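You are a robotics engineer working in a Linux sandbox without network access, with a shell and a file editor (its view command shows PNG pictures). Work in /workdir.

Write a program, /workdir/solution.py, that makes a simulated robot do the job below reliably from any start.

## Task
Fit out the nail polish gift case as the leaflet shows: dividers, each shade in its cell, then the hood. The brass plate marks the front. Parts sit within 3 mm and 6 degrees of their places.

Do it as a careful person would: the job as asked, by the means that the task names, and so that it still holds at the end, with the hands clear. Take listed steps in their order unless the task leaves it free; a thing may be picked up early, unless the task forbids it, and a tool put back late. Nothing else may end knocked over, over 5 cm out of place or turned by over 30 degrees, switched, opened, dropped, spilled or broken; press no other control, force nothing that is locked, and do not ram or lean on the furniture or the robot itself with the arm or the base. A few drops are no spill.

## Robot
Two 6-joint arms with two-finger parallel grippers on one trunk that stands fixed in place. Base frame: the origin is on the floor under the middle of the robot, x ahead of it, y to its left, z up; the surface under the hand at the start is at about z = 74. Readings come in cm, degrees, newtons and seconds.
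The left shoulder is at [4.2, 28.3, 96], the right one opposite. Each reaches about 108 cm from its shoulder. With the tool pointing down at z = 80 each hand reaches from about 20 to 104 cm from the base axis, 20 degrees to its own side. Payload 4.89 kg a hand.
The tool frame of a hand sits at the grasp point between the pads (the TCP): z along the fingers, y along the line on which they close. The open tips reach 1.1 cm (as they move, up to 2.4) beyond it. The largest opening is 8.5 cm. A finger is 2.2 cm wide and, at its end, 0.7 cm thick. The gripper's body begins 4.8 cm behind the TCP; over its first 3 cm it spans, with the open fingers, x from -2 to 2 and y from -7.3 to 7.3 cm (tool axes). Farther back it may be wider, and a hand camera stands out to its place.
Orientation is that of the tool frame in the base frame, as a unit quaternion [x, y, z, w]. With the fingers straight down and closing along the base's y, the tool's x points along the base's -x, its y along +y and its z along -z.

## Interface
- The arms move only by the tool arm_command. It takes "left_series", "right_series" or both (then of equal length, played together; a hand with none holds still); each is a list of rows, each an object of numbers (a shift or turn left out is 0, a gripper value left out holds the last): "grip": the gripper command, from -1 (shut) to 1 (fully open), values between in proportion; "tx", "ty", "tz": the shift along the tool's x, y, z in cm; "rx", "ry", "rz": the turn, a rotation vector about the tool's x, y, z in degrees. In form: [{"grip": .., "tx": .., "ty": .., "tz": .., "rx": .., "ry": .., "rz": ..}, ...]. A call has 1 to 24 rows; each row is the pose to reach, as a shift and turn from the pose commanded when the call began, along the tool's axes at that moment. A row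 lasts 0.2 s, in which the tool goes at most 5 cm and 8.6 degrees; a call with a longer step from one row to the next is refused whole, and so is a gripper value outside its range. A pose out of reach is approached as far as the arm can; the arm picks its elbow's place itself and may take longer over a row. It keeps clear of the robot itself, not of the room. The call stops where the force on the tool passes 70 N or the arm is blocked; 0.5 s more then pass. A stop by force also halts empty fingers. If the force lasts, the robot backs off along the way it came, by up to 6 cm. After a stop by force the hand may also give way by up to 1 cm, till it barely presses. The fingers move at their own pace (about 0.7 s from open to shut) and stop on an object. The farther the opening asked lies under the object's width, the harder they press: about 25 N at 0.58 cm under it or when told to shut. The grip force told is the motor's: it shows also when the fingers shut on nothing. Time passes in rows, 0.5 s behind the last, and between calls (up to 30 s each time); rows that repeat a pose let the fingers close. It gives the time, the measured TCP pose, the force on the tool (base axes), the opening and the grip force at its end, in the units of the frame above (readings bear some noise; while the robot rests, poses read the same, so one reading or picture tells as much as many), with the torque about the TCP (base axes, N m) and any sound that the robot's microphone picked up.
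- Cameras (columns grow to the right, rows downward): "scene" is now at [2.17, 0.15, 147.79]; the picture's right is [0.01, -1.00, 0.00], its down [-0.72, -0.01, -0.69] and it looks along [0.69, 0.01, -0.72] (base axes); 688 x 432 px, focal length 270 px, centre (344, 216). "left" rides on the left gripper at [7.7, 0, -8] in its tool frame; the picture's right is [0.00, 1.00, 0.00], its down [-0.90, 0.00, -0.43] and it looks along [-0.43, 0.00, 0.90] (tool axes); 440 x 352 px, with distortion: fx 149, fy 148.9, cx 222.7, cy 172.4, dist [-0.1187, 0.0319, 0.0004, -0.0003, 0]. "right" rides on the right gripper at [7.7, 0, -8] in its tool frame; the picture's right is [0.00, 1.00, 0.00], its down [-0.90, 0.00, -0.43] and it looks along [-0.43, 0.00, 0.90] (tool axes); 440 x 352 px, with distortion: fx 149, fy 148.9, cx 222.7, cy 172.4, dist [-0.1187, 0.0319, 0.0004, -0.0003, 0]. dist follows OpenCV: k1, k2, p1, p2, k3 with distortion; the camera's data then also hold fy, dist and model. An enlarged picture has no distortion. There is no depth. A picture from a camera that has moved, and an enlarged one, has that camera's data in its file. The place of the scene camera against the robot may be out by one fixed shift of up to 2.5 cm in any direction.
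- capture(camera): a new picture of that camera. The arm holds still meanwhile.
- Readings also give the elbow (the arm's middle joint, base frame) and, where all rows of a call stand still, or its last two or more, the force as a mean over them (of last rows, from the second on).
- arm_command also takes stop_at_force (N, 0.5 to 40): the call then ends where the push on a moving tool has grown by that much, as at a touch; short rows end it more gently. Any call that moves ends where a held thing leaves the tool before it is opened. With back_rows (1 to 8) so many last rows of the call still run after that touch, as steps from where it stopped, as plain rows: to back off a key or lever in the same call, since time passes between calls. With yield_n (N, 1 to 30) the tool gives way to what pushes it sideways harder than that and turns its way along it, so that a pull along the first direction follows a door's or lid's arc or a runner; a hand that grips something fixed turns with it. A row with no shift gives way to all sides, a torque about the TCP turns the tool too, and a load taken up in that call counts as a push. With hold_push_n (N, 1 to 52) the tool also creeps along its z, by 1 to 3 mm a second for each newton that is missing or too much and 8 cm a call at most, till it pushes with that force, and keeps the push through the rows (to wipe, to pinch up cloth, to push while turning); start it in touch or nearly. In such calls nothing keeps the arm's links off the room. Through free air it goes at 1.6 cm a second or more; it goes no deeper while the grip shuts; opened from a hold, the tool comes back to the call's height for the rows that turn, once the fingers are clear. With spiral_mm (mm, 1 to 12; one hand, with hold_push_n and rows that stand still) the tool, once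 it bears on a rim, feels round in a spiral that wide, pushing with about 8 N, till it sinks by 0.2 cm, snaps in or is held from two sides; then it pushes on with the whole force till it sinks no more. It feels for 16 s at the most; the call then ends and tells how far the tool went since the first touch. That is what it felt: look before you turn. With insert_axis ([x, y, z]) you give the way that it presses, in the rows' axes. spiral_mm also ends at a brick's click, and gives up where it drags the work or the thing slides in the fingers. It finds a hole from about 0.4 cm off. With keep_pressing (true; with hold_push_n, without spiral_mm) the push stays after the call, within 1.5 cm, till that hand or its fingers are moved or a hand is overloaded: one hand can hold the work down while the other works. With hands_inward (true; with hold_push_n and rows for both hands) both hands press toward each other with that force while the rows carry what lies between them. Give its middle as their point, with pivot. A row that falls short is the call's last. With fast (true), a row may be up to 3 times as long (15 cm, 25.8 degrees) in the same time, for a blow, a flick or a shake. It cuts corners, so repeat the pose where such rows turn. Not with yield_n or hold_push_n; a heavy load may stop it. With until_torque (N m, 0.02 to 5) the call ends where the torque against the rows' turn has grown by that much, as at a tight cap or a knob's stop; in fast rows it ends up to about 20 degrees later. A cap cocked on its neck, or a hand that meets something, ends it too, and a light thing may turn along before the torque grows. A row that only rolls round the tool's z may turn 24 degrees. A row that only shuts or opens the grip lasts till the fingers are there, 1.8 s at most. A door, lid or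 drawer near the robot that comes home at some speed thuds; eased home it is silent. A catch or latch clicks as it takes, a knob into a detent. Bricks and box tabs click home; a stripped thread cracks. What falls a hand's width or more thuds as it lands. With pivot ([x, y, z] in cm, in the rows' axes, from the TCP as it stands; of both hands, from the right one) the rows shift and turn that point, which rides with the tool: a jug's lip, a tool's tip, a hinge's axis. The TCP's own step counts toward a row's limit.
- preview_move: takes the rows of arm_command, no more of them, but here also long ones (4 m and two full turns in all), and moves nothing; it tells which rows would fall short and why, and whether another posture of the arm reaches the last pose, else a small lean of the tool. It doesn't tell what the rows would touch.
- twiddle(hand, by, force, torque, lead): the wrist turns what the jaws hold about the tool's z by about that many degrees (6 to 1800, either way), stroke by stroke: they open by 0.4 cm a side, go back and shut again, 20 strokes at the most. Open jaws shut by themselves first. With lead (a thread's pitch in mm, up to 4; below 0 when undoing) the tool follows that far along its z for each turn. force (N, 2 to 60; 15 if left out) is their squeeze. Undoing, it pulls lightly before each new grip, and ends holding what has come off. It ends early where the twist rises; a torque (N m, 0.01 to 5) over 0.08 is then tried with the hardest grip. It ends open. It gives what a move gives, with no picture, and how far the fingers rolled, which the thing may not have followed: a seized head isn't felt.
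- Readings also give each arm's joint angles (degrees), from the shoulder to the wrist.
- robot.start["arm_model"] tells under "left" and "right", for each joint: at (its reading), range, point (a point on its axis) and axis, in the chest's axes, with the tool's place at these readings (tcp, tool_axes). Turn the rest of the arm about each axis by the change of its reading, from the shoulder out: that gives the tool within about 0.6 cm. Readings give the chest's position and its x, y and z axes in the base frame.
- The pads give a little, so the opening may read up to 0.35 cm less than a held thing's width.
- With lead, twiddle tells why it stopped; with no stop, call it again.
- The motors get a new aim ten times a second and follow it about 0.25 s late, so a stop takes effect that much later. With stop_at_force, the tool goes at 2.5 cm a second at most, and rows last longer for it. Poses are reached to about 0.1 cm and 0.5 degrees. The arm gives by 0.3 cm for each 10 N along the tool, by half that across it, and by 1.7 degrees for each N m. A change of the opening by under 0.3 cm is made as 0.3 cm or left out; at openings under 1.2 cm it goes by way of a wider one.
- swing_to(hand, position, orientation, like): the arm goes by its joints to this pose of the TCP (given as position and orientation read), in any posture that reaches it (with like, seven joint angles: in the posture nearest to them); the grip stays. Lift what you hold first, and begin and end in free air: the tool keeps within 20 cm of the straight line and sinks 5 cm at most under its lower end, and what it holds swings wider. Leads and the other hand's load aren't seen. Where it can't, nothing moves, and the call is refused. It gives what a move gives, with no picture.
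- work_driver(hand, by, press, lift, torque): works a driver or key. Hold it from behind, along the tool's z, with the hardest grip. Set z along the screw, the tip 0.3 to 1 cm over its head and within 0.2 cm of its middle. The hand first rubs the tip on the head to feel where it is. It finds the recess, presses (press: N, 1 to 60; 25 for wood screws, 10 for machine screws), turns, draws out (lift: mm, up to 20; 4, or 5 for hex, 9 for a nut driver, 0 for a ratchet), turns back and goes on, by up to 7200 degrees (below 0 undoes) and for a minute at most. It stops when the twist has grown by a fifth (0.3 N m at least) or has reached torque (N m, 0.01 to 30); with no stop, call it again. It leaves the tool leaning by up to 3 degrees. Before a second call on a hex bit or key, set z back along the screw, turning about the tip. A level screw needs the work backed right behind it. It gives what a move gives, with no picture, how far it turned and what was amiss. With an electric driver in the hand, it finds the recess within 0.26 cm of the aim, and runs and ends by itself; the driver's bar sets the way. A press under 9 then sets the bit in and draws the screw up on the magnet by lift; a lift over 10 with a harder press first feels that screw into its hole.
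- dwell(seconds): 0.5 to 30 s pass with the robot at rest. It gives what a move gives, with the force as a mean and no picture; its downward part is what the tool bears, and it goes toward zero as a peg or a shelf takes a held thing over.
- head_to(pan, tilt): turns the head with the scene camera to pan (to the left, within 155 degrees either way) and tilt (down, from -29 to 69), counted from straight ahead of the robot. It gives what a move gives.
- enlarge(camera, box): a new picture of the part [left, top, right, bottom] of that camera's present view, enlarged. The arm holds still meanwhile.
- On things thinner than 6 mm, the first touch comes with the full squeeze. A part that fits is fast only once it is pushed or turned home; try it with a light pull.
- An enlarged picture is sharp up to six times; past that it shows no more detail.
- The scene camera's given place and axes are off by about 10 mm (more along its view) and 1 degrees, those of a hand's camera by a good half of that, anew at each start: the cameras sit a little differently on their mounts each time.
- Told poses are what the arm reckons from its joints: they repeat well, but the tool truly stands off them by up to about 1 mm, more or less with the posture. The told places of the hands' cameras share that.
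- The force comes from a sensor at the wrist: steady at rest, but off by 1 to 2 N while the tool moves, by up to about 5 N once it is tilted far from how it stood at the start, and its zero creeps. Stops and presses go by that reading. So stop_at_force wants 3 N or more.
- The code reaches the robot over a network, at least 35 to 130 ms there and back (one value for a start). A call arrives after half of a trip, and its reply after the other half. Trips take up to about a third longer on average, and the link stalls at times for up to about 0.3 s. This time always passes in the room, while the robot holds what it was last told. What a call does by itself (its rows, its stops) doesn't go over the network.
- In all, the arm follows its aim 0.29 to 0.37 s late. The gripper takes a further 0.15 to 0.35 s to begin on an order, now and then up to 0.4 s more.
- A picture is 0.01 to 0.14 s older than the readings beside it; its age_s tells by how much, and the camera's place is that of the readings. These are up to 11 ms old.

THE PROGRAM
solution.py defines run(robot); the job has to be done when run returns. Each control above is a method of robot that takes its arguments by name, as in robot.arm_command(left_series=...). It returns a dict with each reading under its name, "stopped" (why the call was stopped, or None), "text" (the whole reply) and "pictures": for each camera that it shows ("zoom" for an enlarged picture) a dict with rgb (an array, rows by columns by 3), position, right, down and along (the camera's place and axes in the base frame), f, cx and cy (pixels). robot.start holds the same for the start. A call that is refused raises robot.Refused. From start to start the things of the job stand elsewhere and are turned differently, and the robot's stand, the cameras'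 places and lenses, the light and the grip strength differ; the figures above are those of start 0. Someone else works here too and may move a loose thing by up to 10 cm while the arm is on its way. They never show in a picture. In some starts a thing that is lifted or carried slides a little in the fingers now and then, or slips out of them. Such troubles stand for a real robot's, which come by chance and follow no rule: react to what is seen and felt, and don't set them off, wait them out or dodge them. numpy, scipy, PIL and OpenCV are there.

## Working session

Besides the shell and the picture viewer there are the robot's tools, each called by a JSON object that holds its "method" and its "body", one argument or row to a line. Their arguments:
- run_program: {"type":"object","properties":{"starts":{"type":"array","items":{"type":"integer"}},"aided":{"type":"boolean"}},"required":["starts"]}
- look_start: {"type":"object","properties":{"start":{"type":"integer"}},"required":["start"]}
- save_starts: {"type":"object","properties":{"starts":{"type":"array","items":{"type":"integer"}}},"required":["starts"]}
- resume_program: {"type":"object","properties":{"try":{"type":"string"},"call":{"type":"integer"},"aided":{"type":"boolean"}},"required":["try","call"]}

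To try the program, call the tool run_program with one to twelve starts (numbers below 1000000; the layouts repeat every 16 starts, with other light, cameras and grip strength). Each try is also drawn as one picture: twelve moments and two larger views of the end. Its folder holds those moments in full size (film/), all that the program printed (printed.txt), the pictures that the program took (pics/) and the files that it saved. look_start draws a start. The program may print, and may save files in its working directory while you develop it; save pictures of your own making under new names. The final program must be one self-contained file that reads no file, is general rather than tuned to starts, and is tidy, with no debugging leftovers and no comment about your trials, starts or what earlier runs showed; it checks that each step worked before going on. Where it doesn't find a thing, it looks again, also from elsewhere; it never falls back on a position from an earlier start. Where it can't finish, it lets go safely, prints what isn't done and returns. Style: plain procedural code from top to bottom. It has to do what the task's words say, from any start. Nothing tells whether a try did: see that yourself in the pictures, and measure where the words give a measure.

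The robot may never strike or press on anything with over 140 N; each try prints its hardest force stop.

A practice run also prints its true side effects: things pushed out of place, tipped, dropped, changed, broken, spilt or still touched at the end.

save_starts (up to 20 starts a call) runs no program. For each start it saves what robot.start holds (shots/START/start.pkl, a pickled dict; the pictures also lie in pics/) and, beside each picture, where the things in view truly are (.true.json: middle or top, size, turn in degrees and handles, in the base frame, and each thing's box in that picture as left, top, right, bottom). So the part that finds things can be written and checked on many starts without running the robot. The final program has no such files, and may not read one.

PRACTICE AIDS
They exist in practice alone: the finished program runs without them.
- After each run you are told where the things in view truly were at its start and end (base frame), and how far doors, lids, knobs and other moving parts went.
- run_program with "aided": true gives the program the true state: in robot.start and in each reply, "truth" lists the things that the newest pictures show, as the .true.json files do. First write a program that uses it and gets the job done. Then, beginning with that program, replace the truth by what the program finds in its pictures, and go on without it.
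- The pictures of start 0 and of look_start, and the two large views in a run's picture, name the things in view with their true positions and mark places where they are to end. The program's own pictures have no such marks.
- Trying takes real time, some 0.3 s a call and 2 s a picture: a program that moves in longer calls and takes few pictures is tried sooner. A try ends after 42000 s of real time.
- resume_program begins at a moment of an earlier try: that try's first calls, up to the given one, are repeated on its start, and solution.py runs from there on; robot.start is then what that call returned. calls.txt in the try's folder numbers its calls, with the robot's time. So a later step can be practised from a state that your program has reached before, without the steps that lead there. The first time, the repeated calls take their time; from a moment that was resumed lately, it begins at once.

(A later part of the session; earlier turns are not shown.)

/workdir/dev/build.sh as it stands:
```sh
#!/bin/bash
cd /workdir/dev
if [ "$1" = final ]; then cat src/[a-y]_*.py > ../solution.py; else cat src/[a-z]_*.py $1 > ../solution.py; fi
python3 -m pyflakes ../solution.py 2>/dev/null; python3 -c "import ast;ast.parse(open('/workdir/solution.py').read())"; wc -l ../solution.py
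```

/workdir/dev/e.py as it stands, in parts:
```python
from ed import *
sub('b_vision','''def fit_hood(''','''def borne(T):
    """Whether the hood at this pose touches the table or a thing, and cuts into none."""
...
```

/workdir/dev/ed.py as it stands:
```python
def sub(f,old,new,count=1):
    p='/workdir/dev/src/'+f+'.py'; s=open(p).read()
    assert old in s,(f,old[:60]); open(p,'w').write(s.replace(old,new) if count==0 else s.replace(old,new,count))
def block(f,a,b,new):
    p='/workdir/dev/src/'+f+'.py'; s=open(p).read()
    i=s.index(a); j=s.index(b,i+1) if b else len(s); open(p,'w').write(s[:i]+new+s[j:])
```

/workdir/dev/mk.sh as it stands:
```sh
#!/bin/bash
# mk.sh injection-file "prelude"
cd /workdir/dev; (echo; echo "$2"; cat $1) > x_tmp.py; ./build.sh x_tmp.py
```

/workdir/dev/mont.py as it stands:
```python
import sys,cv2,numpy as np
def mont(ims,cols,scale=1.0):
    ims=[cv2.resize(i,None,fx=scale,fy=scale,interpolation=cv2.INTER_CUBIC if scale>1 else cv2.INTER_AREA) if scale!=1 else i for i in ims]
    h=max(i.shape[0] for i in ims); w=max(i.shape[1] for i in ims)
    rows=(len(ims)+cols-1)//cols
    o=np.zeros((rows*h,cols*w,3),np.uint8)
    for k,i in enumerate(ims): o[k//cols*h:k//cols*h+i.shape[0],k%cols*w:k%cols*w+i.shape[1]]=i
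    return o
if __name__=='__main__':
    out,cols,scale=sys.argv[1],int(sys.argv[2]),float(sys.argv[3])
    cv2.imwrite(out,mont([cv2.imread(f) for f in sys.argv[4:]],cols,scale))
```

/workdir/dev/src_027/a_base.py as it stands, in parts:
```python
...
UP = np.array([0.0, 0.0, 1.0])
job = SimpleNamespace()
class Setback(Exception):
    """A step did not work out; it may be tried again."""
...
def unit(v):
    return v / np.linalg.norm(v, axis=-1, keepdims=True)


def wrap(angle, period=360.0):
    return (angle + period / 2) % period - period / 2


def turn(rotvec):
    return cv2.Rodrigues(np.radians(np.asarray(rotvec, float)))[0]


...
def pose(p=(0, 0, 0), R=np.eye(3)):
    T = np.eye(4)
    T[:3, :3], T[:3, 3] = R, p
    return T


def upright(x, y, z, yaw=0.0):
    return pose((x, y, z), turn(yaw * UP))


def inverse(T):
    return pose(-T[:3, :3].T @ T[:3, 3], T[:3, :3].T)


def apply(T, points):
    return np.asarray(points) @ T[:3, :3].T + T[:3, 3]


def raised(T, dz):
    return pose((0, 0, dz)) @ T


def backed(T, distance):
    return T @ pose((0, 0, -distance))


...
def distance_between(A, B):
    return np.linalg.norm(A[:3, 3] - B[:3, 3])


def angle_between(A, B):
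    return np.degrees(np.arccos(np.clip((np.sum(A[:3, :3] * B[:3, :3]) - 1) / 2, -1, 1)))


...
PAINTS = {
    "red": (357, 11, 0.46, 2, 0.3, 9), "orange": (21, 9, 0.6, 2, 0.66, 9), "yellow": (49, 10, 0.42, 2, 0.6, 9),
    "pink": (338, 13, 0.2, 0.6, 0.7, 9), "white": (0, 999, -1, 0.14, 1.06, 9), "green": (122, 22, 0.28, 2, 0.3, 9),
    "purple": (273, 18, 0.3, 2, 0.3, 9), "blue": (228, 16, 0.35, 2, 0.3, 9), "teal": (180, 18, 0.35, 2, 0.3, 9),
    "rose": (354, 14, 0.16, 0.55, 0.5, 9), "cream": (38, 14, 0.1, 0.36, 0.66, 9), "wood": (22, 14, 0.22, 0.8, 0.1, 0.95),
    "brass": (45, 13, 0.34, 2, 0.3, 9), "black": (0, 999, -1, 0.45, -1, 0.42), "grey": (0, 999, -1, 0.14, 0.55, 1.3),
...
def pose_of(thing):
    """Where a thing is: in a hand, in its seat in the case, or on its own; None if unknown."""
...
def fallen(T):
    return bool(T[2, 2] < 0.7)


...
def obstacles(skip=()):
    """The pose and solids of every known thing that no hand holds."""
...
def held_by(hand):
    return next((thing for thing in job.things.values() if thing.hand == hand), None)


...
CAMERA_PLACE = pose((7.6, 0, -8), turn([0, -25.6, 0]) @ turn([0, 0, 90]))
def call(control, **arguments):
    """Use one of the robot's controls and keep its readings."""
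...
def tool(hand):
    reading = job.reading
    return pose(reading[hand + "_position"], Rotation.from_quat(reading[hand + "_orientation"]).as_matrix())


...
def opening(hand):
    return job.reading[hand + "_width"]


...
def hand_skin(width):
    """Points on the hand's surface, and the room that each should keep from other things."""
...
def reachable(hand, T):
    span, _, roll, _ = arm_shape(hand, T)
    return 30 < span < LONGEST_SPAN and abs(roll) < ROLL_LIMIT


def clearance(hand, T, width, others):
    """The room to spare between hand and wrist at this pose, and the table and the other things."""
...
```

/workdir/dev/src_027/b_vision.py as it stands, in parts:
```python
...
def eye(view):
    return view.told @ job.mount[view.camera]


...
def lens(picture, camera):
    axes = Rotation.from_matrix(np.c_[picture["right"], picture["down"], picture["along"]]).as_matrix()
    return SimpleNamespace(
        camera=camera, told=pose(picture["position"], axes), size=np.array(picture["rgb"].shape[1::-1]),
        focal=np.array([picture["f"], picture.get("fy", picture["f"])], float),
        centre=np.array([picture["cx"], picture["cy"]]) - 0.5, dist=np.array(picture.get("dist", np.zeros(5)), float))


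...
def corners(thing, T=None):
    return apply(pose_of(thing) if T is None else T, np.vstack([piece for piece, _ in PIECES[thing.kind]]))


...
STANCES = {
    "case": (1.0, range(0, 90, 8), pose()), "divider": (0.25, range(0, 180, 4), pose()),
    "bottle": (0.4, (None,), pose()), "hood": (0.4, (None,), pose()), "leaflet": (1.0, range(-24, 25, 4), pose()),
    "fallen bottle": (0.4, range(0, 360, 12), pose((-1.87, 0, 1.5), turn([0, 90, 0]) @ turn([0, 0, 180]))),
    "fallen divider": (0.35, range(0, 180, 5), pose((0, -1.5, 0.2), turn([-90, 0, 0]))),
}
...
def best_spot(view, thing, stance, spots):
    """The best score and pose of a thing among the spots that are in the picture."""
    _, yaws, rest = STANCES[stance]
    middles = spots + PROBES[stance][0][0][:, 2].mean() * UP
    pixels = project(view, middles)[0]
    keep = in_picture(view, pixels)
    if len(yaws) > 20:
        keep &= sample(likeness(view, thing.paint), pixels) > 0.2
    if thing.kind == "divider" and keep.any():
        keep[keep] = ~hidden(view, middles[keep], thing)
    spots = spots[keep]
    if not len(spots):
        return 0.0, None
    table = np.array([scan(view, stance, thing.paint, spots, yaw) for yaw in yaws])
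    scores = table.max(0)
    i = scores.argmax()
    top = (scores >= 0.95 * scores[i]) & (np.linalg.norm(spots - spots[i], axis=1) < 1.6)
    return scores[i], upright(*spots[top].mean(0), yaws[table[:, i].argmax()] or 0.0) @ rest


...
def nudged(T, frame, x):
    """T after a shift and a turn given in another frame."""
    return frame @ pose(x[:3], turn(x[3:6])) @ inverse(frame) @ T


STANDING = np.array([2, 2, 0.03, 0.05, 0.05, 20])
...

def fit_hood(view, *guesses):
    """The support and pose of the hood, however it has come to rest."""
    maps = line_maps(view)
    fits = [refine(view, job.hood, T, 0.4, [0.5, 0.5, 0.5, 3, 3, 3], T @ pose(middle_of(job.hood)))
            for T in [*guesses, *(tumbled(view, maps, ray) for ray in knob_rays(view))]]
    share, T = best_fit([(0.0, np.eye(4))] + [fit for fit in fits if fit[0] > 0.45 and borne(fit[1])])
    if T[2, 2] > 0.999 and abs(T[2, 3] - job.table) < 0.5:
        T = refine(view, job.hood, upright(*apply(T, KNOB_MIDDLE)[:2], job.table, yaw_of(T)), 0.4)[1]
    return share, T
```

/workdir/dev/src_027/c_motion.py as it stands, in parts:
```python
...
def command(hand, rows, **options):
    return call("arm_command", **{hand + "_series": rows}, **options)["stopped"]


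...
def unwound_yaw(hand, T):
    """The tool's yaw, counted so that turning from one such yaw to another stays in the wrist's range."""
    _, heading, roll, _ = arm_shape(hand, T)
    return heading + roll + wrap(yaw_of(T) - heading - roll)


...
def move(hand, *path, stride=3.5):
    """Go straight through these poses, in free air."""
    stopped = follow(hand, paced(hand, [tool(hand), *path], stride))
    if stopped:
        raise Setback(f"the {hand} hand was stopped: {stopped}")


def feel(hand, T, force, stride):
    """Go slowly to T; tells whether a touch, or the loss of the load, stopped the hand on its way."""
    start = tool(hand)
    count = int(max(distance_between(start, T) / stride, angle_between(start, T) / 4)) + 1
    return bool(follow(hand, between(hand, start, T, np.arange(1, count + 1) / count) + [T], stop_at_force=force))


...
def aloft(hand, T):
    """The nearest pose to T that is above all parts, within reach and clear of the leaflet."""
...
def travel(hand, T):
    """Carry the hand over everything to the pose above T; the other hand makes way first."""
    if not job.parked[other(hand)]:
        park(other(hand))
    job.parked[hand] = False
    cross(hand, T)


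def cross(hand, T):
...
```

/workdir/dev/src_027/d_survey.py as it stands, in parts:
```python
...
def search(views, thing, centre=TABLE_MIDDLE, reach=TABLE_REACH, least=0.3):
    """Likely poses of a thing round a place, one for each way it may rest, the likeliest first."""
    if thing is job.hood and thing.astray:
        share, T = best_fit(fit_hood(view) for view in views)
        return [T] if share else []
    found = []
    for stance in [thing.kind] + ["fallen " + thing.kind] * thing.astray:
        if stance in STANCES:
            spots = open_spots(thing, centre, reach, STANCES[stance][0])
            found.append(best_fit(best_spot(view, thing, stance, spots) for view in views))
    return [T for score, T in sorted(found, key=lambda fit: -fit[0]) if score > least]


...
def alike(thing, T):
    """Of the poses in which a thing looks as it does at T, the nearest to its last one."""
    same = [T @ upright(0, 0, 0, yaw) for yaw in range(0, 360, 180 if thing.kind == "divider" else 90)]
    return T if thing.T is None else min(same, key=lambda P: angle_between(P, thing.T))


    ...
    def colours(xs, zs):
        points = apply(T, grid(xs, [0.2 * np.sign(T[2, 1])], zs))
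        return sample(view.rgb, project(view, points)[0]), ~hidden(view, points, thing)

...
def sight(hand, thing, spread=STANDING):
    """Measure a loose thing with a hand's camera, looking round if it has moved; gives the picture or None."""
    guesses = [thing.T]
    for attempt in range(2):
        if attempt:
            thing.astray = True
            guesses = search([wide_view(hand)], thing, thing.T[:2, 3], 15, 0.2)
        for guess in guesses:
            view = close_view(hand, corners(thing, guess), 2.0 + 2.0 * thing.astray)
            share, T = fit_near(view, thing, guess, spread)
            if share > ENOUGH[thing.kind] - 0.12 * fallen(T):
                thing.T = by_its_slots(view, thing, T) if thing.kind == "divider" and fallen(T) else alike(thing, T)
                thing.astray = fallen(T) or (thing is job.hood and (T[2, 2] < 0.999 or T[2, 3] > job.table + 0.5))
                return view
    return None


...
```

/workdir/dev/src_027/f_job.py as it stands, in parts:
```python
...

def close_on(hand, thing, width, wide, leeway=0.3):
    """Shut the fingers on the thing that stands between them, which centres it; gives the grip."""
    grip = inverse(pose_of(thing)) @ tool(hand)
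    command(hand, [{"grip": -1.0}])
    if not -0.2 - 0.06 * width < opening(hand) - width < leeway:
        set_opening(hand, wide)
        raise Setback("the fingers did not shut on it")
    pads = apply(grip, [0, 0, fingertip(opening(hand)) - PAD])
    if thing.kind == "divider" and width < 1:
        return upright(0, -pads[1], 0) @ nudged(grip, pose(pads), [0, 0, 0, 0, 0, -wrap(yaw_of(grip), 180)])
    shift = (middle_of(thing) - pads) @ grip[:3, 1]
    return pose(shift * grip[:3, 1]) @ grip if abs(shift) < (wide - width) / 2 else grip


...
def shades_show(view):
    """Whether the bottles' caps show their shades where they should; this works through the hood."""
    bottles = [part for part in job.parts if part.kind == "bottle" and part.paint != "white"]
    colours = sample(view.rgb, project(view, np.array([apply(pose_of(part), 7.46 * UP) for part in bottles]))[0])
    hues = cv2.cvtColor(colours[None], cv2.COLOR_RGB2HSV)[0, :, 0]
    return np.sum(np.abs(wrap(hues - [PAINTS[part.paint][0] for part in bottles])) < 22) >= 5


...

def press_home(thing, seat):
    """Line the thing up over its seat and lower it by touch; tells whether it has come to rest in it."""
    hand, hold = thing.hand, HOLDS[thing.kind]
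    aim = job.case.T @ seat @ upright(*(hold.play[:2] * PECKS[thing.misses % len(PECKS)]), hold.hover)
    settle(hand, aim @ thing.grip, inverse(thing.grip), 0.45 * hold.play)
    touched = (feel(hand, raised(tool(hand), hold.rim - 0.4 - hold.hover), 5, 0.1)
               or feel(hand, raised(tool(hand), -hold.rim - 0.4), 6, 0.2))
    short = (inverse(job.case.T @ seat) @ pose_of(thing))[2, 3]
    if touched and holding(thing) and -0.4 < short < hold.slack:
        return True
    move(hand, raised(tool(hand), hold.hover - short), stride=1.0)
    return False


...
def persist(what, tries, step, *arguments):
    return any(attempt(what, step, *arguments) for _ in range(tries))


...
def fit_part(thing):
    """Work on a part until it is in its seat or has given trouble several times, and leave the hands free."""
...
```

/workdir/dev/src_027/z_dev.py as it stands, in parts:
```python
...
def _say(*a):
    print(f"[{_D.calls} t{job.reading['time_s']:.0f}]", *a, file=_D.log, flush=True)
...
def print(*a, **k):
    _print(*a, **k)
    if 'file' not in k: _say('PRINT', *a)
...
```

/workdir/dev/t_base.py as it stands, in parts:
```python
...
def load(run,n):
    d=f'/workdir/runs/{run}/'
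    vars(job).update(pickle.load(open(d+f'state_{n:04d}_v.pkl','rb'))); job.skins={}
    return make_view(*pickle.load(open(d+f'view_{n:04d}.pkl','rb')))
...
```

```bash
cd /workdir/dev; python3 - <<'E'
from ed import *
sub('f_job','''    """Whether the bottles' caps show their shades where they should; this works through the hood."""''','''    """Whether caps show their shades where they should, through the hood; fingers and glare hide some of them."""''')
sub('f_job','''    hues = cv2.cvtColor(colours[None], cv2.COLOR_RGB2HSV)[0, :, 0]
    return np.sum(np.abs(wrap(hues - [PAINTS[part.paint][0] for part in bottles])) < 22) >= 5
''','''    hue, saturation, _ = cv2.cvtColor(colours[None], cv2.COLOR_RGB2HSV)[0].T
    return np.sum((np.abs(wrap(hue - [PAINTS[part.paint][0] for part in bottles])) < 22) & (saturation > 0.15)) >= 3
''')
sub('d_survey','''thing.astray = fallen(T) or (thing is job.hood and (T[2, 2] < 0.999 or T[2, 3] > job.table + 0.5))''','''thing.astray = fallen(T) or (thing is job.hood and not stands_on_table(T))''')
sub('b_vision','''def fit_hood(view''','''def stands_on_table(T):
    return T[2, 2] > 0.999 and abs(T[2, 3] - job.table) < 0.5


def fit_hood(view''')
sub('b_vision','''    if T[2, 2] > 0.999 and abs(T[2, 3] - job.table) < 0.5:
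''','''    if stands_on_table(T):
''')
E
cat > fuzz.py <<'E'
"""Drive the job logic with a kinematic fake robot, real (mismatched) pictures and random vision outcomes."""
from t_base import *
import traceback,re,collections,io,contextlib
seed=int(sys.argv[1]); secs=float(sys.argv[2]); rng=np.random.default_rng(seed)
hit=set()
mon=sys.monitoring; mon.use_tool_id(1,'c')
def on_line(code,line):
    if code.co_filename=='sol': hit.add(line)
    return mon.DISABLE
mon.register_callback(1,mon.events.LINE,on_line); mon.set_events(1,mon.events.LINE)
class Refused(Exception): pass
class Fake:
    Refused=Refused
    def __init__(s,run,rd):
        s.rd=dict(rd); s.pics=collections.defaultdict(list); s.n=0
        for f in sorted(glob.glob(run+'/view_*.pkl')):
            p,c=pickle.load(open(f,'rb')); s.pics['scene' if c=='scene' else 'hand'].append(p)
    def arm_command(s,**k):
        s.n+=1
        if s.n>1500: raise KeyboardInterrupt
        h='left' if 'left_series' in k else 'right'; rows=k[h+'_series']; assert 1<=len(rows)<=24
        T=tool(h); stop=None; prev=np.eye(4)
        for r in rows:
            if 'tx' in r:
                P=pose([r['tx'],r['ty'],r['tz']],turn([r['rx'],r['ry'],r['rz']])); assert np.isfinite(P).all()
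                if distance_between(P,prev)>5 or angle_between(P,prev)>8.6: BAD['long row '+traceback.extract_stack()[-5].name+'<'+traceback.extract_stack()[-6].name]+=1
                prev=P
        r=rows[-1]
        if 'grip' in r:
            w=(r['grip']+1)*4.25
            if r['grip']==-1 and rng.random()<0.9:
                fr=[f for f in (sys._getframe(i) for i in range(1,5)) if f.f_code.co_name=='close_on']
                w=fr[0].f_locals['width'] if fr else 0
            s.rd[h+'_width']=w
        else:
            caller=[f.name for f in traceback.extract_stack()]
            if 'stop_at_force' in k and 'lower' not in caller and (('press_home' in caller and k['stop_at_force']==6) or 'press_home' not in caller) and rng.random()<0.85:
                stop='touch'; r=rows[max(0,len(rows)-3)]
            elif rng.random()<P_STOP: stop='force'; r=rows[rng.integers(len(rows))]
            if held_by(h) and rng.random()<P_SLIP: stop='left'; s.rd[h+'_width']=0.0
            T=T@pose([r['tx'],r['ty'],r['tz']],turn([r['rx'],r['ry'],r['rz']]))
            s.rd[h+'_position']=list(T[:3,3]); s.rd[h+'_orientation']=list(Rotation.from_matrix(T[:3,:3]).as_quat())
        return dict(s.rd,stopped=stop)
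    def pic(s,camera):
        ps=s.pics['scene' if camera=='scene' else 'hand']; p=dict(ps[rng.integers(len(ps))])
        if camera!='scene':
            C=tool(camera)@CAMERA_PLACE; p.update(position=C[:3,3],right=C[:3,0],down=C[:3,1],along=C[:3,2],f=rng.uniform(150,400),cx=220,cy=176); p.pop('fy',None)
        return p
    def capture(s,camera): return dict(s.rd,pictures={camera:s.pic(camera)})
    def enlarge(s,camera,box):
        W,H=job.lens[camera].size
        assert 0<=box[0]<box[2]<=W and 0<=box[1]<box[3]<=H,box
        return dict(s.rd,pictures={'zoom':s.pic(camera)})
BAD=collections.Counter(); seen=set()
_refine,_best,_fit_hood,_shades=refine,best_spot,fit_hood,shades_show
def refine(view,thing,T,window,spread=STANDING,frame=None):
    if rng.random()<P_REAL: _refine(view,thing,T,window,spread,frame)
    ok=GOOD[0]
    return np.float64(rng.uniform(0.6,0.95) if ok else rng.uniform(0,0.3)),nudged(T,pose(T[:3,3]),rng.normal(size=6)*[0.03,0.03,0,0,0,1.5 if thing.kind=='bottle' else 0.2])
_mv=make_view; GOOD=[True]
def make_view(*a):
    GOOD[0]=rng.random()>P_BLIND; return _mv(*a)
def best_spot(view,thing,stance,spots):
    _best(view,thing,stance,spots if len(spots)<3000 else spots[rng.choice(len(spots),3000)])
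    if not len(spots): return 0.0,None
    c=spots[rng.choice(len(spots),6)]; c=c[np.argmin(np.linalg.norm(c[:,:2]-[80,-5],axis=1))]
    return np.float64(rng.uniform(0.3,1)*GOOD[0]),upright(*c,rng.uniform(0,360))@STANCES[stance][2]
def fit_hood(view,*g):
    if rng.random()<0.03: _fit_hood(view,*g)
    if not GOOD[0]: return 0.0,np.eye(4)
    if g: return np.float64(0.8),g[0]
    R=turn(rng.uniform(0,360)*UP)@turn([[0,0,0],[8,0,0],[90,0,0],[160,0,0]][rng.integers(4)])
    T=pose((rng.uniform(50,100),rng.uniform(-55,20),0),R); return np.float64(0.8),raised(T,job.table-corners(job.hood,T)[:,2].min())
def shades_show(v): _shades(v); return GOOD[0]
t0=time.time(); runs=[d for d in glob.glob('/workdir/runs/02[348]_start*')]; N=0; done=0
while time.time()-t0<secs:
    run=runs[rng.integers(len(runs))]; fs=sorted(glob.glob(run+'/state_*_part.pkl')); f=fs[-1-rng.integers(2)] if rng.random()<0.25 else fs[rng.integers(len(fs))]
    d=pickle.load(open(f,'rb')); vars(job).clear(); vars(job).update(d); job.skins={}; job.robot=Fake(run,d['reading'])
    P_STOP,P_SLIP,P_BLIND,P_REAL=rng.choice([0.01,0.05]),rng.choice([0.02,0.15]),rng.choice([0.03,0.3]),0.1
    part=next((p for p in job.parts if p.hand),None) or next((p for p in job.parts if p.seat is None),None)
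    if not part: continue
    if not part.hand and rng.random()<0.5 and part is not job.hood:
        part.astray=True; part.T=upright(*(part.T[:2,3]+rng.normal(size=2)*3),job.table,rng.uniform(0,360))@STANCES['fallen '+part.kind][2]
    out=io.StringIO(); N+=1
    try:
        with contextlib.redirect_stdout(out):
            if rng.random()<0.04: persist('b',2,get_bearings)
            else: fit_part(part); fit_part(part); done+=part.seat is not None
    except KeyboardInterrupt: BAD['endless']+=1
    except Exception as e:
        tb=traceback.extract_tb(e.__traceback__); key=(type(e).__name__,tuple(x.name for x in tb[-4:]))
        BAD[key]+=1
        if key not in seen: seen.add(key); print(f,part.name,repr(e)[:200],[(x.name,x.lineno) for x in tb[1:]],flush=True)
print(N,done,BAD); pickle.dump(hit,open(f'hit{seed}.pkl','wb'))
E
export OMP_NUM_THREADS=1; (timeout 560 python3 fuzz.py 1 400 > f1.txt 2>&1 &) ; timeout 560 python3 fuzz.py 2 400 > f2.txt 2>&1; sleep 20; cat f1.txt f2.txt | cut -c1-700
```

```text
17 0 Counter()
10 0 Counter()
```

```bash
cd /workdir/dev; export OMP_NUM_THREADS=1; sed -i 's/^    except KeyboardInterrupt: BAD/        if len(sys.argv)>3: print(part.name,job.robot.n,round(time.time()-t0),out.getvalue().split("\\n")[:9])\n    except KeyboardInterrupt: BAD/' fuzz.py; timeout 300 python3 -m cProfile -s cumtime fuzz.py 3 60 v 2>&1 | cut -c1-420 | head -50
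```

```text
hood 25 95 ['hood: the right hand was stopped: left', 'hood: it is not where it was', 'hood: it is not where it was', 'hood: it is not where it was', 'hood: it is not where it was', 'hood: the hood is not in sight', 'hood: it is not where it was', 'hood: it is not where it was', '']
1 0 Counter()
         6832909 function calls (6815063 primitive calls) in 95.519 seconds

   Ordered by: cumulative time

   ncalls  tottime  percall  cumtime  percall filename:lineno(function)
    380/1    0.004    0.000   95.520   95.520 {built-in method builtins.exec}
        1    0.001    0.001   95.520   95.520 fuzz.py:1(<module>)
        2    0.000    0.000   94.776   47.388 sol:1846(fit_part)
       16    0.000    0.000   94.776    5.923 sol:1814(attempt)
       14    0.011    0.001   94.708    6.765 sol:1832(advance)
       43    0.005    0.000   91.702    2.133 sol:777(fit_hood)
6683/5427    0.004    0.000   76.078    0.014 {built-in method builtins.max}
       21    0.000    0.000   76.076    3.623 sol:973(search)
    64/29    0.000    0.000   76.075    2.623 sol:699(best_fit)
       56    0.001    0.000   76.075    1.358 sol:976(<genexpr>)
      183    0.143    0.001   74.224    0.406 sol:781(<genexpr>)
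      140   19.717    0.141   74.081    0.529 sol:730(tumbled)
        7    0.001    0.000   66.164    9.452 sol:1014(locate)
        6    0.000    0.000   28.446    4.741 sol:1582(pick)
        6    0.000    0.000   28.446    4.741 sol:1519(approach)
        6    0.000    0.000   25.934    4.322 sol:1133(sight)
    16701   14.574    0.001   23.571    0.001 sol:339(project)
        8    0.000    0.000   15.628    1.953 sol:1119(fit_near)
    20160    9.244    0.000    9.244    0.000 {blur}
   128442    9.121    0.000    9.121    0.000 {method 'reduce' of 'numpy.ufunc' objects}
     1452    2.591    0.002    9.109    0.006 sol:361(in_picture)
      156    0.011    0.000    9.012    0.058 sol:679(refine)
    42660    8.514    0.000    8.524    0.000 sol:54(apply)
       43    0.536    0.012    7.776    0.181 sol:718(line_maps)
     1548    0.011    0.000    6.910    0.004 sol:725(<genexpr>)
     1032    6.882    0.007    6.882    0.007 {filter2D}
      612    0.282    0.000    6.584    0.011 sol:588(edge_marks)
    12135    0.019    0.000    6.560    0.001 fromnumeric.py:2589(all)
    13131    0.031    0.000    6.544    0.000 fromnumeric.py:89(_wrapreduction_any_all)
    11643    5.836    0.001    5.836    0.001 {dilate}
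      612    1.228    0.002    5.581    0.009 sol:530(outline)
      612    0.143    0.000    3.394    0.006 sol:434(hidden)
     4982    2.186    0.000    2.968    0.001 sol:110(gap)
    21712    0.033    0.000    2.950    0.000 fromnumeric.py:51(_wrapfunc)
    14997    0.032    0.000    2.783    0.000 fromnumeric.py:2241(clip)
    10083    0.012    0.000    2.712    0.000 {method 'clip' of 'numpy.ndarray' objects}
    14997    2.700    0.000    2.711    0.000 _methods.py:98(_clip)
        6    0.002    0.000    2.430    0.405 sol:1497(plan_pick)
        6    0.024    0.004    2.429    0.405 sol:1355(choose_grip)
    19718    0.426    0.000    2.202    0.000 sol:300(arm_shape)
       56    0.004    0.000    1.715    0.031 __init__.py:1(<module>)
    42641    0.176    0.000    1.588    0.000 _methods.py:117(_mean)
      304    0.990    0.003    1.567    0.005 sol:646(vote)
```

```bash
cd /workdir/dev; export OMP_NUM_THREADS=1; sed -i "s/^from t_base import \*/exec(open('t_base.py').read())/" fuzz.py; sed -i 's/P_REAL=rng.choice(\[0.01,0.05\]),rng.choice(\[0.02,0.15\]),rng.choice(\[0.03,0.3\]),0.1/P_REAL=rng.choice([0.01,0.05]),rng.choice([0.02,0.15]),rng.choice([0.03,0.3]),0.05/' fuzz.py; (timeout 560 python3 fuzz.py 1 400 > f1.txt 2>&1 &) ; timeout 560 python3 fuzz.py 2 400 > f2.txt 2>&1; sleep 20; cat f1.txt f2.txt | cut -c1-900
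```

```text
25 0 Counter()
/workdir/runs/028_start59/state_0126_part.pkl right cream divider error("OpenCV(4.12.0) /io/opencv/modules/imgproc/src/imgwarp.cpp:1703: error: (-215:Assertion failed) !_map1.empty() in function 'remap'\n") [('fit_part', 1852), ('attempt', 1817), ('advance', 1843), ('pick', 1584), ('approach', 1530), ('sight', 1142), ('fit_near', 1125), ('search', 982), ('best_fit', 700), ('<genexpr>', 982), ('best_spot', 64), ('best_spot', 490), ('sample', 368)]
44 0 Counter({('error', ('<genexpr>', 'best_spot', 'best_spot', 'sample')): 1})
```

```bash
cd /workdir/dev; export OMP_NUM_THREADS=1; timeout 300 python3 -m cProfile -s cumtime fuzz.py 3 60 v 2>&1 | cut -c1-420 | head -40
```

```text
hood 103 5 ['hood: the right hand was stopped: left', 'hood: something is in the way where it was to stand', 'hood: the hand met something on its way down', 'hood: the right hand was stopped: force', 'hood: something is in the way where it was to stand', 'hood: something is in the way where it was to stand', 'hood: the left hand was stopped: left', 'hood: the fingers did not shut on it', 'hood: something is in the wa
green polish 44 7 ['green polish: the case has moved', 'green polish: the case has moved', 'green polish: the case has moved', 'green polish: the case has moved', 'green polish: the hand met something on its way down', 'green polish: the hand met something on its way down', 'green polish: the case has moved', 'green polish: the case has moved', '']
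right cream divider 37 15 ['right cream divider: it has moved', 'right cream divider: the hand met something on its way down', 'right cream divider: it is not where it was', 'right cream divider: it has moved', 'right cream divider: it has moved', 'right cream divider: it has moved', 'right cream divider: no hand can take it from where it is', 'right cream divider: the right hand was stopped: force', '']
hood 139 21 ['hood: the case has moved', 'hood: the fingers did not shut on it', 'hood: the case has moved', 'hood: something is in the way where it was to stand', 'hood: something is in the way where it was to stand', 'hood: something is in the way where it was to stand', 'hood: something is in the way where it was to stand', 'hood: something is in the way where it was to stand', 'hood: something is in the way where
hood 133 25 ['hood: the right hand was stopped: force', 'hood: something is in the way where it was to stand', 'hood: the right hand was stopped: force', 'hood: the right hand was stopped: force', 'hood: the right hand was stopped: force', 'hood: something is in the way where it was to stand', 'hood: the right hand was stopped: force', 'hood: the right hand was stopped: force', 'hood: the right hand was stopped: forc
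left cream divider 24 28 ['left cream divider: the right hand was stopped: left', 'left cream divider: the case has moved', 'left cream divider: the case has moved', 'left cream divider: the case has moved', 'left cream divider: the right hand was stopped: left', 'left cream divider: it has moved', 'left cream divider: it has moved', 'left cream divider: it has moved', 'left cream divider: it has moved']
hood 79 139 ['hood: the fingers did not shut on it', 'hood: something is in the way where it was to stand', 'hood: something is in the way where it was to stand', 'hood: the hand met something on its way down', 'hood: something is in the way where it was to stand', 'hood: the left hand was stopped: left', 'hood: no hand can take it from where it is', 'hood: no hand can take it from where it is', '']
7 0 Counter()
         128931390 function calls (128916462 primitive calls) in 139.367 seconds

   Ordered by: cumulative time

   ncalls  tottime  percall  cumtime  percall filename:lineno(function)
    380/1    0.004    0.000  139.368  139.368 {built-in method builtins.exec}
        1    0.003    0.003  139.368  139.368 fuzz.py:1(<module>)
       14    0.001    0.000  138.687    9.906 sol:1846(fit_part)
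      102    0.009    0.000  138.686    1.360 sol:1814(attempt)
       75    0.005    0.000  135.961    1.813 sol:1832(advance)
       32    0.001    0.000  126.653    3.958 sol:1582(pick)
       32    0.002    0.000  125.197    3.912 sol:1519(approach)
       72    0.048    0.001  120.495    1.674 sol:1497(plan_pick)
      106    0.569    0.005  114.388    1.079 sol:1355(choose_grip)
   161199    0.104    0.000   87.177    0.001 {built-in method builtins.all}
    40212   11.339    0.000   62.901    0.002 sol:319(clearance)
    32747    0.075    0.000   61.220    0.002 sol:1332(roomy)
    69964    0.057    0.000   60.943    0.001 sol:1334(<genexpr>)
      824    0.067    0.000   60.691    0.074 sol:1346(takeable)
2580/2579    0.002    0.000   59.121    0.023 {built-in method builtins.next}
      176    0.001    0.000   57.283    0.325 sol:1371(<genexpr>)
   521520   11.115    0.000   57.138    0.000 sol:300(arm_shape)
  1043854   11.737    0.000   39.655    0.000 numeric.py:1556(cross)
   127030    0.263    0.000   36.703    0.000 sol:1324(strain)
   499115   17.684    0.000   26.087    0.000 sol:110(gap)
  3131803    6.693    0.000   25.462    0.000 numeric.py:1482(moveaxis)
   230005    0.235    0.000   25.379    0.000 sol:314(reachable)
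   353968    0.141    0.000   25.171    0.000 sol:1327(<genexpr>)
  2275429    7.242    0.000   22.423    0.000 _linalg.py:2623(norm)
  4152893   18.466    0.000   18.466    0.000 {method 'reduce' of 'numpy.ufunc' objects}
   151954    0.217    0.000   16.983    0.000 sol:812(unwound_yaw)
  6264022    9.907    0.000   15.852    0.000 numeric.py:1420(normalize_axis_tuple)
```

```bash
cd /workdir/dev; export OMP_NUM_THREADS=1; python3 - <<'E'
from ed import *
sub('b_vision','''    if len(yaws) > 20:
        keep &=''','''    if len(yaws) > 20 and keep.any():
        keep &=''')
s=open('fuzz.py').read()
a=s.index("            if 'stop_at_force' in k and 'lower' not in caller"); b=s.index("            elif rng.random()<P_STOP")
s=s[:a]+'''            ld=held_by(h); low=None
            if 'stop_at_force' in k and 'lower' not in caller and rng.random()<0.95:
                floor=job.table+(ld.home[2,3] if ld and 'press_home' in caller else 0)
                for q in rows:
                    P=T@pose([q['tx'],q['ty'],q['tz']],turn([q['rx'],q['ry'],q['rz']]))
                    z=corners(ld,P@inverse(ld.grip))[:,2].min() if ld else apply(P,hand_skin(opening(h))[0])[:,2].min()
                    if z<floor or ('slide_clear' in caller and k['stop_at_force']==3): low=q; break
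            if low: stop='touch'; r=low
'''+s[b:]
s=s.replace("return np.float64(rng.uniform(0.6,0.95) if ok else rng.uniform(0,0.3)),","own=job.things[thing.name]; P=pose_of(own); far=0 if P is None else min(0.3,0.1*distance_between(P,T)+0.003*angle_between(alike(own,T) if own.T is not None else T,P))\n    return np.float64(0.9-far if ok else rng.uniform(0,0.3)),")
s=s.replace("    return np.float64(rng.uniform(0.3,1)*GOOD[0]),upright","    if thing.T is not None and rng.random()<0.85 and fallen(thing.T)==stance.startswith('fallen'): return np.float64(GOOD[0]),thing.T\n    return np.float64(rng.uniform(0.3,1)*GOOD[0]),upright")
s=s.replace("rng.choice([0.01,0.05]),rng.choice([0.02,0.15]),rng.choice([0.03,0.3]),0.05","rng.choice([0.005,0.04]),rng.choice([0.01,0.06]),rng.choice([0.03,0.25]),0.04")
s=s.replace("else: fit_part(part); fit_part(part); done","else: fit_part(part); done")
open('fuzz.py','w').write(s)
E
(timeout 570 python3 fuzz.py 11 450 > f1.txt 2>&1 &) ; timeout 570 python3 fuzz.py 12 450 > f2.txt 2>&1; sleep 5; cat f1.txt f2.txt | cut -c1-900
```

```text
/workdir/runs/028_start58/state_0383_part.pkl hood TypeError("can't multiply sequence by non-int of type 'numpy.bool'") [('fit_part', 1857), ('attempt', 1817), ('look_round', 1065), ('search', 979)]
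334 236 Counter({('TypeError', ('fit_part', 'attempt', 'look_round', 'search')): 1})
/workdir/runs/028_start58/state_0383_part.pkl hood TypeError("can't multiply sequence by non-int of type 'numpy.bool'") [('fit_part', 1852), ('attempt', 1817), ('advance', 1843), ('pick', 1584), ('approach', 1530), ('sight', 1142), ('fit_near', 1125), ('search', 979)]
/workdir/runs/028_start58/state_0383_part.pkl hood TypeError("can't multiply sequence by non-int of type 'numpy.bool'") [('fit_part', 1857), ('attempt', 1817), ('look_round', 1065), ('search', 979)]
353 259 Counter({('TypeError', ('approach', 'sight', 'fit_near', 'search')): 1, ('TypeError', ('fit_part', 'attempt', 'look_round', 'search')): 1})
```

```bash
cd /workdir/dev; cat > cov.py <<'E'
import pickle,glob,sys
src=''.join(open(f).read() for f in sorted(glob.glob('src/[a-y]_*.py'))); L=src.split('\n')
hit=set().union(*[pickle.load(open(f'hit{s}.pkl','rb')) for s in sys.argv[1:]])
def walk(c):
    for k in c.co_consts:
        if hasattr(k,'co_code'):
            ls=sorted({l for _,_,l in k.co_lines() if l and l!=k.co_firstlineno}); miss=[l for l in ls if l not in hit]
            if miss and not k.co_name.startswith('<'):
                print(k.co_name, 'ALL' if len(miss)==len(ls) else '')
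                if len(miss)<len(ls):
                    for l in miss: print('    ',l,L[l-1].strip()[:130])
walk(compile(src,'sol','exec'))
E
python3 cov.py 11 12; python3 - <<'E'
from ed import *
sub('d_survey','''    for stance in [thing.kind] + ["fallen " + thing.kind] * thing.astray:
        if stance in STANCES:
''','''    for stance in (thing.kind, "fallen " + thing.kind):
        if stance == thing.kind or (thing.astray and stance in STANCES):
''')
E
```

```text
Setback ALL
square ALL
rounded_square ALL
add_thing ALL
call 
     251 except job.robot.Refused as refusal:
     252 raise Setback(f"{control} was refused: {refusal}") from refusal
locate 
     1020 thing.not_at = []
     1021 raise Setback(f"the {thing.name} is not in sight")
survey ALL
study_case 
     1214 job.heights[hand] = job.case.T[2, 3]
     1215 job.table = np.mean(list(job.heights.values()))
     1216 return [view for view, _ in sightings]
align_head_camera ALL
turn_to_front ALL
get_bearings 
     1257 views = head_views()
     1258 align_head_camera(views)
     1259 find_leaflet()
     1260 survey(views)
     1261 turn_to_front(close_ups + views)
approach 
     1541 raise Setback("no grip suits it")
slide_clear 
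     1578 raise Setback("it cannot be slid clear")
hand_over 
     1627 raise Setback("it has slipped out of the fingers")
insert 
     1777 set_down(thing)
     1778 raise Setback("it does not go into its seat")
leaflet_steps ALL
prepare ALL
do_step ALL
run ALL
```

```bash
cd /workdir/dev; cat x_hood.py > x_flip.py; cat >> x_flip.py <<'E'
_pick1 = pick
_FLIPS = [1]
def pick(thing):
    _pick1(thing)
    if not (thing.hand and thing.lying and _FLIPS and opening(thing.hand) > 5): return
    _FLIPS.pop(); h = thing.hand; P = pose_of(thing)
    axis = unit(np.cross(UP, P[:3, 2])); opts = []
    for yaw in range(0, 360, 20):
        for lean in (62, 55):
            Q = pose((*FLIP, job.table + 9.5), turn(yaw * UP) @ turn(lean * axis) @ P[:3, :3]) @ pose((0, 0, -3.4)); T = Q @ thing.grip
            if reachable(h, T) and reachable(h, aloft(h, T)) and clearance(h, T, 8.5, obstacles()) > 0: opts.append((abs(unwound_yaw(h, T) - unwound_yaw(h, tool(h))) - 10 * lean, T))
    _say('PRINT FLIP', len(opts))
    T = min(opts, key=lambda o: o[0])[1]; travel(h, T)
    try: feel(h, T, 5, 0.4)
    except Setback: pass
    command(h, [{'grip': 1.0}]); call('dwell', seconds=1.5); move(h, backed(tool(h), 5), raised(backed(tool(h), 5), 6)); command(h, [{'grip': -1.0}])
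    raise Setback('flipped on purpose')
E
grep -h "INJECT" ../runs/02[67]*/dev.txt; grep -h "TRUE moved clear" ../runs/02[67]*/dev.txt | head; ./mk.sh x_flip.py "STATE='/workdir/runs/024_start46/state_0353_part.pkl'; DROPS=[(68,-30,8,100,75)]; FLIP=(62,-32)"; grep -h "SURVEY\|FRONT" ../runs/024_start46/dev.txt | cut -c1-700
```

```text
[12 t680] PRINT INJECT 77 -28 8 20 5 0
[51 t765] PRINT INJECT 70 12 10 10 -62 0
[12 t680] PRINT INJECT 72 16 10 70 -72
[78 t830] PRINT INJECT 66 20 12 20 -60
[101 t880] PRINT INJECT 75 10 14 40 -80
[20 t697]    TRUE moved clear hood [ 73.4 -23.   79.1] -171.0 6 from [ 72.4 -46.1  78.4]
[42 t748]    TRUE moved clear hood [53.1 13.1 78.4] -179.0 0 from [ 73.4 -23.   79.1]
[21 t703]    TRUE moved clear hood [72.3 15.8 80.4] -161.0 90 from [ 72.4 -46.1  78.4]
[69 t813]    TRUE moved clear hood [53.  12.9 78.4] -180.0 0 from [72.3 15.8 80.4]
[87 t850]    TRUE moved clear hood [70.3 25.  78.4] 144.0 0 from [53.  12.9 78.4]
[109 t898]    TRUE moved clear hood [74.6  8.4 80.4] 125.0 90 from [70.3 25.  78.4]
[161 t1014]    TRUE moved clear hood [64.2 -6.3 80.6] 29.0 0 from [74.6  8.4 80.4]
2036 ../solution.py
[50 t89] SURVEY back pink divider [ 70.4 -27.2]; front pink divider [ 74.5 -27.2]; left cream divider [ 82.6 -27.3]; right cream divider [ 78.6 -27.2]; yellow polish [79.4  8. ]; orange polish [69.8 26.4]; red polish [ 78.6 -12.5]; green polish [91.4 -4. ]; white polish [78.6 14.8]; pink polish [80.3  1. ]; teal polish [53.4  9.6]; blue polish [81.2 -6. ]; purple polish [ 89.4 -11.6]; hood [ 72.2 -46.3]; rack [ 76.5 -27.2]
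[50 t89] FRONT [64.13 -6.37 74.05] yaw 28.99 tilt 0.00
```

```bash
cd /workdir/dev; ./mk.sh x_flip.py "STATE='/workdir/runs/024_start46/state_0353_part.pkl'; DROPS=[(72,16,10,70,-72)]; FLIP=(70,18)"
```

```text
2036 ../solution.py
```

{"method": "resume_program", "body": {
  "try": "024_start46",
  "call": 353,
  "aided": true
}}

```text
start 46: the program ran to its end; ended at 920 s after 122 calls; force stops 0; side effects: none; picture: runs/030_start46/film.png
truly, at the start (base frame, cm): gift case middle [64.2, -6.3, 75.6], turned 29.0 degrees; pink divider middle [70.5, -27.0, 76.1], turned -90.0 degrees; pink divider middle [74.5, -27.0, 76.1], turned -90.0 degrees; cream divider middle [78.5, -27.0, 76.1], turned -90.0 degrees; cream divider middle [82.5, -27.0, 76.1], turned -90.0 degrees; red polish bottle middle [78.3, -12.4, 77.7], turned -153.0 degrees; orange polish bottle middle [69.8, 26.2, 77.7], turned -105.0 degrees; yellow polish bottle middle [78.8, 7.8, 77.7], turned -71.0 degrees; pink polish bottle middle [79.8, 1.0, 77.7], turned 41.0 degrees; white polish bottle middle [77.6, 14.5, 77.7], turned -27.0 degrees; green polish bottle middle [91.0, -3.7, 77.7], turned -76.0 degrees; purple polish bottle middle [89.1, -11.5, 77.7], turned 21.0 degrees; blue polish bottle middle [81.1, -6.0, 77.7], turned -69.0 degrees; teal polish bottle middle [53.4, 9.4, 77.7], turned 156.0 degrees; clear hood middle [72.4, -46.1, 78.4], turned -136.0 degrees
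truly, at the end (base frame, cm): gift case middle [64.1, -6.3, 75.6], turned 29.0 degrees; pink divider middle [63.2, -4.7, 76.1], turned 29.0 degrees; pink divider middle [65.0, -7.9, 76.1], turned -151.0 degrees; cream divider middle [65.7, -5.4, 76.1], turned -61.0 degrees; cream divider middle [62.5, -7.1, 76.1], turned -61.0 degrees; red polish bottle middle [59.1, -4.9, 78.3], turned -150.0 degrees; orange polish bottle middle [62.3, -3.2, 78.3], turned -62.0 degrees; yellow polish bottle middle [65.5, -1.4, 78.3], turned -61.0 degrees; pink polish bottle middle [61.0, -8.1, 78.3], turned 29.0 degrees; white polish bottle middle [64.1, -6.4, 78.3], turned -61.0 degrees; green polish bottle middle [67.3, -4.5, 78.3], turned -61.0 degrees; purple polish bottle middle [62.6, -11.2, 78.3], turned 29.0 degrees; blue polish bottle middle [65.8, -9.5, 78.3], turned -61.0 degrees; teal polish bottle middle [69.0, -7.7, 78.3], turned 119.0 degrees; clear hood middle [64.1, -6.3, 80.6], turned -151.0 degrees
hood: dropped on purpose
hood: flipped on purpose
hood: it has moved
hood seated
```

```bash
cd /workdir; grep -v "refine\|scan" runs/030_start46/dev.txt | cut -c1-170 | sed -n 14,110p
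```

```text
[23 t702]      hood v21 0.00 [0.  0.  4.4] [0. 0. 1.]
[23 t702]      hood v22 0.00 [0.  0.  4.4] [0. 0. 1.]
[23 t702]      hood v23 0.51 [71.54 15.94 81.35] [ 1.   -0.02  0.05]
[23 t702] BEGIN hood None
[23 t702]   plan hood left [71.05 17.14 87.5 ] yaw 16.91 tilt 2.95 cost 0.8 w 6.8 stroke None
[26 t715]      hood v26 0.00 [0.  0.  4.4] [0. 0. 1.]
[27 t715]      hood v27 0.47 [72.42 15.96 80.63] [0.03 1.   0.02]
[28 t715]      hood v28 0.48 [72.67 16.03 80.46] [0.   1.   0.02]
[28 t715]   sight left hood True [71.17 20.17 80.38] yaw 109.85 tilt 88.97
[28 t715]   plan hood left [72.27 17.07 86.64] yaw 19.85 tilt 1.04 cost 0.03 w 6.8 stroke None
[30 t723]      hood v30 0.56 [72.67 16.05 80.47] [1.   0.   0.02]
[30 t723]   sight left hood True [71.18 20.19 80.39] yaw 109.77 tilt 89.02
[34 t733]   closed 6.76 21.3 [-1.2, 0.3, 1.2]
[35 t735] PRINT FLIP 24
[42 t752] PRINT hood: flipped on purpose
[44 t756]    TRUE moved clear hood [70.7 13.2 78.4] 178.0 180 from [72.6 16.2 80.4]
[46 t756] ROUND 
[46 t756] BEGIN hood None
[49 t756]      hood v47 0.00 [0.  0.  4.4] [0. 0. 1.]
[49 t756]      hood v48 0.00 [0.  0.  4.4] [0. 0. 1.]
[49 t756]      hood v49 0.00 [0.  0.  4.4] [0. 0. 1.]
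[51 t766]      hood v51 0.00 [0.  0.  4.4] [0. 0. 1.]
[53 t770]      hood v53 0.00 [0.  0.  4.4] [0. 0. 1.]
[55 t775]      hood v55 0.00 [0.  0.  4.4] [0. 0. 1.]
[57 t780]      hood v57 0.00 [0.  0.  4.4] [0. 0. 1.]
[60 t788]      hood v60 0.00 [0.  0.  4.4] [0. 0. 1.]
[62 t792]      hood v62 0.00 [0.  0.  4.4] [0. 0. 1.]
[64 t797]      hood v64 0.61 [70.55 13.18 78.4 ] [ 0.01 -0.   -1.  ]
[64 t797] BEGIN hood None
[64 t797]   plan hood left [70.82 19.5  83.23] yaw -1.51 tilt 14.74 cost 0.48 w 0.28 stroke None
[67 t803]      hood v67 0.69 [70.65 13.24 78.5 ] [-0.01  0.   -1.  ]
[67 t803]   sight left hood True [70.66 13.21 82.9 ] yaw 88.48 tilt 0.38
[67 t803]   plan hood left [70.95 19.5  83.4 ] yaw -1.52 tilt 15.09 cost 0.28 w 0.28 stroke None
[69 t807]      hood v69 0.62 [70.87 12.7  78.08] [-0.04 -0.01 -1.  ]
[69 t807]   sight left hood True [70.84 12.52 82.48] yaw 88.81 tilt 2.30
[69 t807] PRINT hood: it has moved
[69 t807] BEGIN hood None
[69 t807]   plan hood left [70.84 18.8  83.19] yaw -1.18 tilt 15.46 cost 0.54 w 0.28 stroke None
[71 t811]      hood v71 0.78 [70.67 13.18 78.42] [ 0. -0. -1.]
[71 t811]   sight left hood True [70.68 13.16 82.82] yaw 88.51 tilt 0.33
[71 t811]   plan hood left [70.73 19.46 83.31] yaw -1.49 tilt 14.76 cost 0.28 w 0.28 stroke None
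[73 t815]      hood v73 0.66 [70.67 13.14 78.42] [-0.01  0.   -1.  ]
[73 t815]   sight left hood True [70.67 13.08 82.82] yaw 88.65 tilt 0.77
[77 t825]   closed 0.27 17.7 [0.3, 0.8, 0.0]
[78 t828] BEGIN hood left
[83 t844]   closed 2.2 21.5 [-1.1, -0.6, 5.4]
[85 t848] PASSED hood [58.92  4.17 96.89] yaw 85.64 tilt 78.70 [[-3.0, 0.6, 5.7], [-3.2, -1.3, -0.4]]
[90 t863]    STOP arm_command stopped in row 11 (right hand): the force on the tool changed by as much as was asked; the commanded [[-0.1, 1.0, -2.8]]
[90 t866]   touch 1.33 [-0.1, 1.0, -2.8] [52.78 13.66 83.61] yaw 104.91 tilt 34.31
[92 t869] DOWN hood [53.   13.   74.05] yaw 90.00 tilt 0.00
[92 t869] BEGIN hood None
[92 t869]   plan hood right [53.   13.   83.57] yaw 105.00 tilt 0.00 cost 0.43 w 2.2 stroke None
[95 t873]    TRUE moved clear hood [53.  12.9 78.4] -178.0 0 from [70.7 13.2 78.4]
[95 t873]      hood v95 0.84 [52.95 12.81 78.45] [0. 0. 1.]
[95 t873]   sight right hood True [52.95 12.81 74.05] yaw 91.23 tilt 0.02
[95 t873]   plan hood right [52.95 12.81 83.58] yaw 106.23 tilt 0.02 cost 0.15 w 2.2 stroke None
[97 t876]   sight right case True [64.06 -6.4  74.05] yaw 28.73 tilt 0.17
[100 t881]   sight right hood True [52.98 12.82 74.05] yaw 91.25 tilt 0.03
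[103 t887]   closed 2.2 22.0 [-0.7, -0.5, -0.6]
[104 t889] BEGIN hood right
[106 t892]    TRUE held clear hood true-est [-0.12  0.1  -0.01] dyaw 0.4 tilt 1
[106 t892]   shades True
[106 t892]   REL hood right tool-frame 0.105 0.105 0.045 tilt 0
[109 t897]    TRUE held clear hood true-est [-0.03  0.09 -0.05] dyaw 0.0 tilt 1
[109 t897]   shades True
[109 t897]   REL hood right tool-frame 0.042 0.053 0.004 tilt 0
[112 t902]   settled [-0.01 -0.02 -0.  ] -0.03
[115 t907]    STOP arm_command stopped in row 7 (right hand): the force on the tool changed by as much as was asked; the commanded  [[-0.5, 0.8, -1.5]]
[115 t909]   touch 0.76 [-0.5, 0.8, -1.5] [64.18 -6.35 85.82] yaw 133.23 tilt 0.69
[115 t909] HOME hood [ 0.03 -0.07 -0.01]
[118 t912]    TRUE moved clear hood [64.1 -6.3 80.6] -151.0 0 from [53.  12.9 78.4]
[118 t912] SEAT hood 0.0 true None
[118 t912] PRINT hood seated
[121 t920] SCORE (0.1, 1, 'orange polish') (0.1, 1, 'orange polish') []
```

```bash
cd /workdir/dev; cat x_hood.py > x_on.py; cat >> x_on.py <<'E'
_ph0 = press_home
_LATE = [1]
def press_home(thing, seat):
    if not _LATE: return _ph0(thing, seat)
    _LATE.pop(); h = thing.hand; _say('PRINT LATE DROP')
    command(h, [{'grip': 0.3}]); call('dwell', seconds=1.5); move(h, raised(tool(h), 3)); command(h, [{'grip': -1.0}])
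    raise Setback('dropped late on purpose')
E
./mk.sh x_on.py "STATE='/workdir/runs/024_start46/state_0353_part.pkl'; DROPS=[(66,-10,14,10,4),(62,-4,14,50,-6)]"
```

```text
2026 ../solution.py
```

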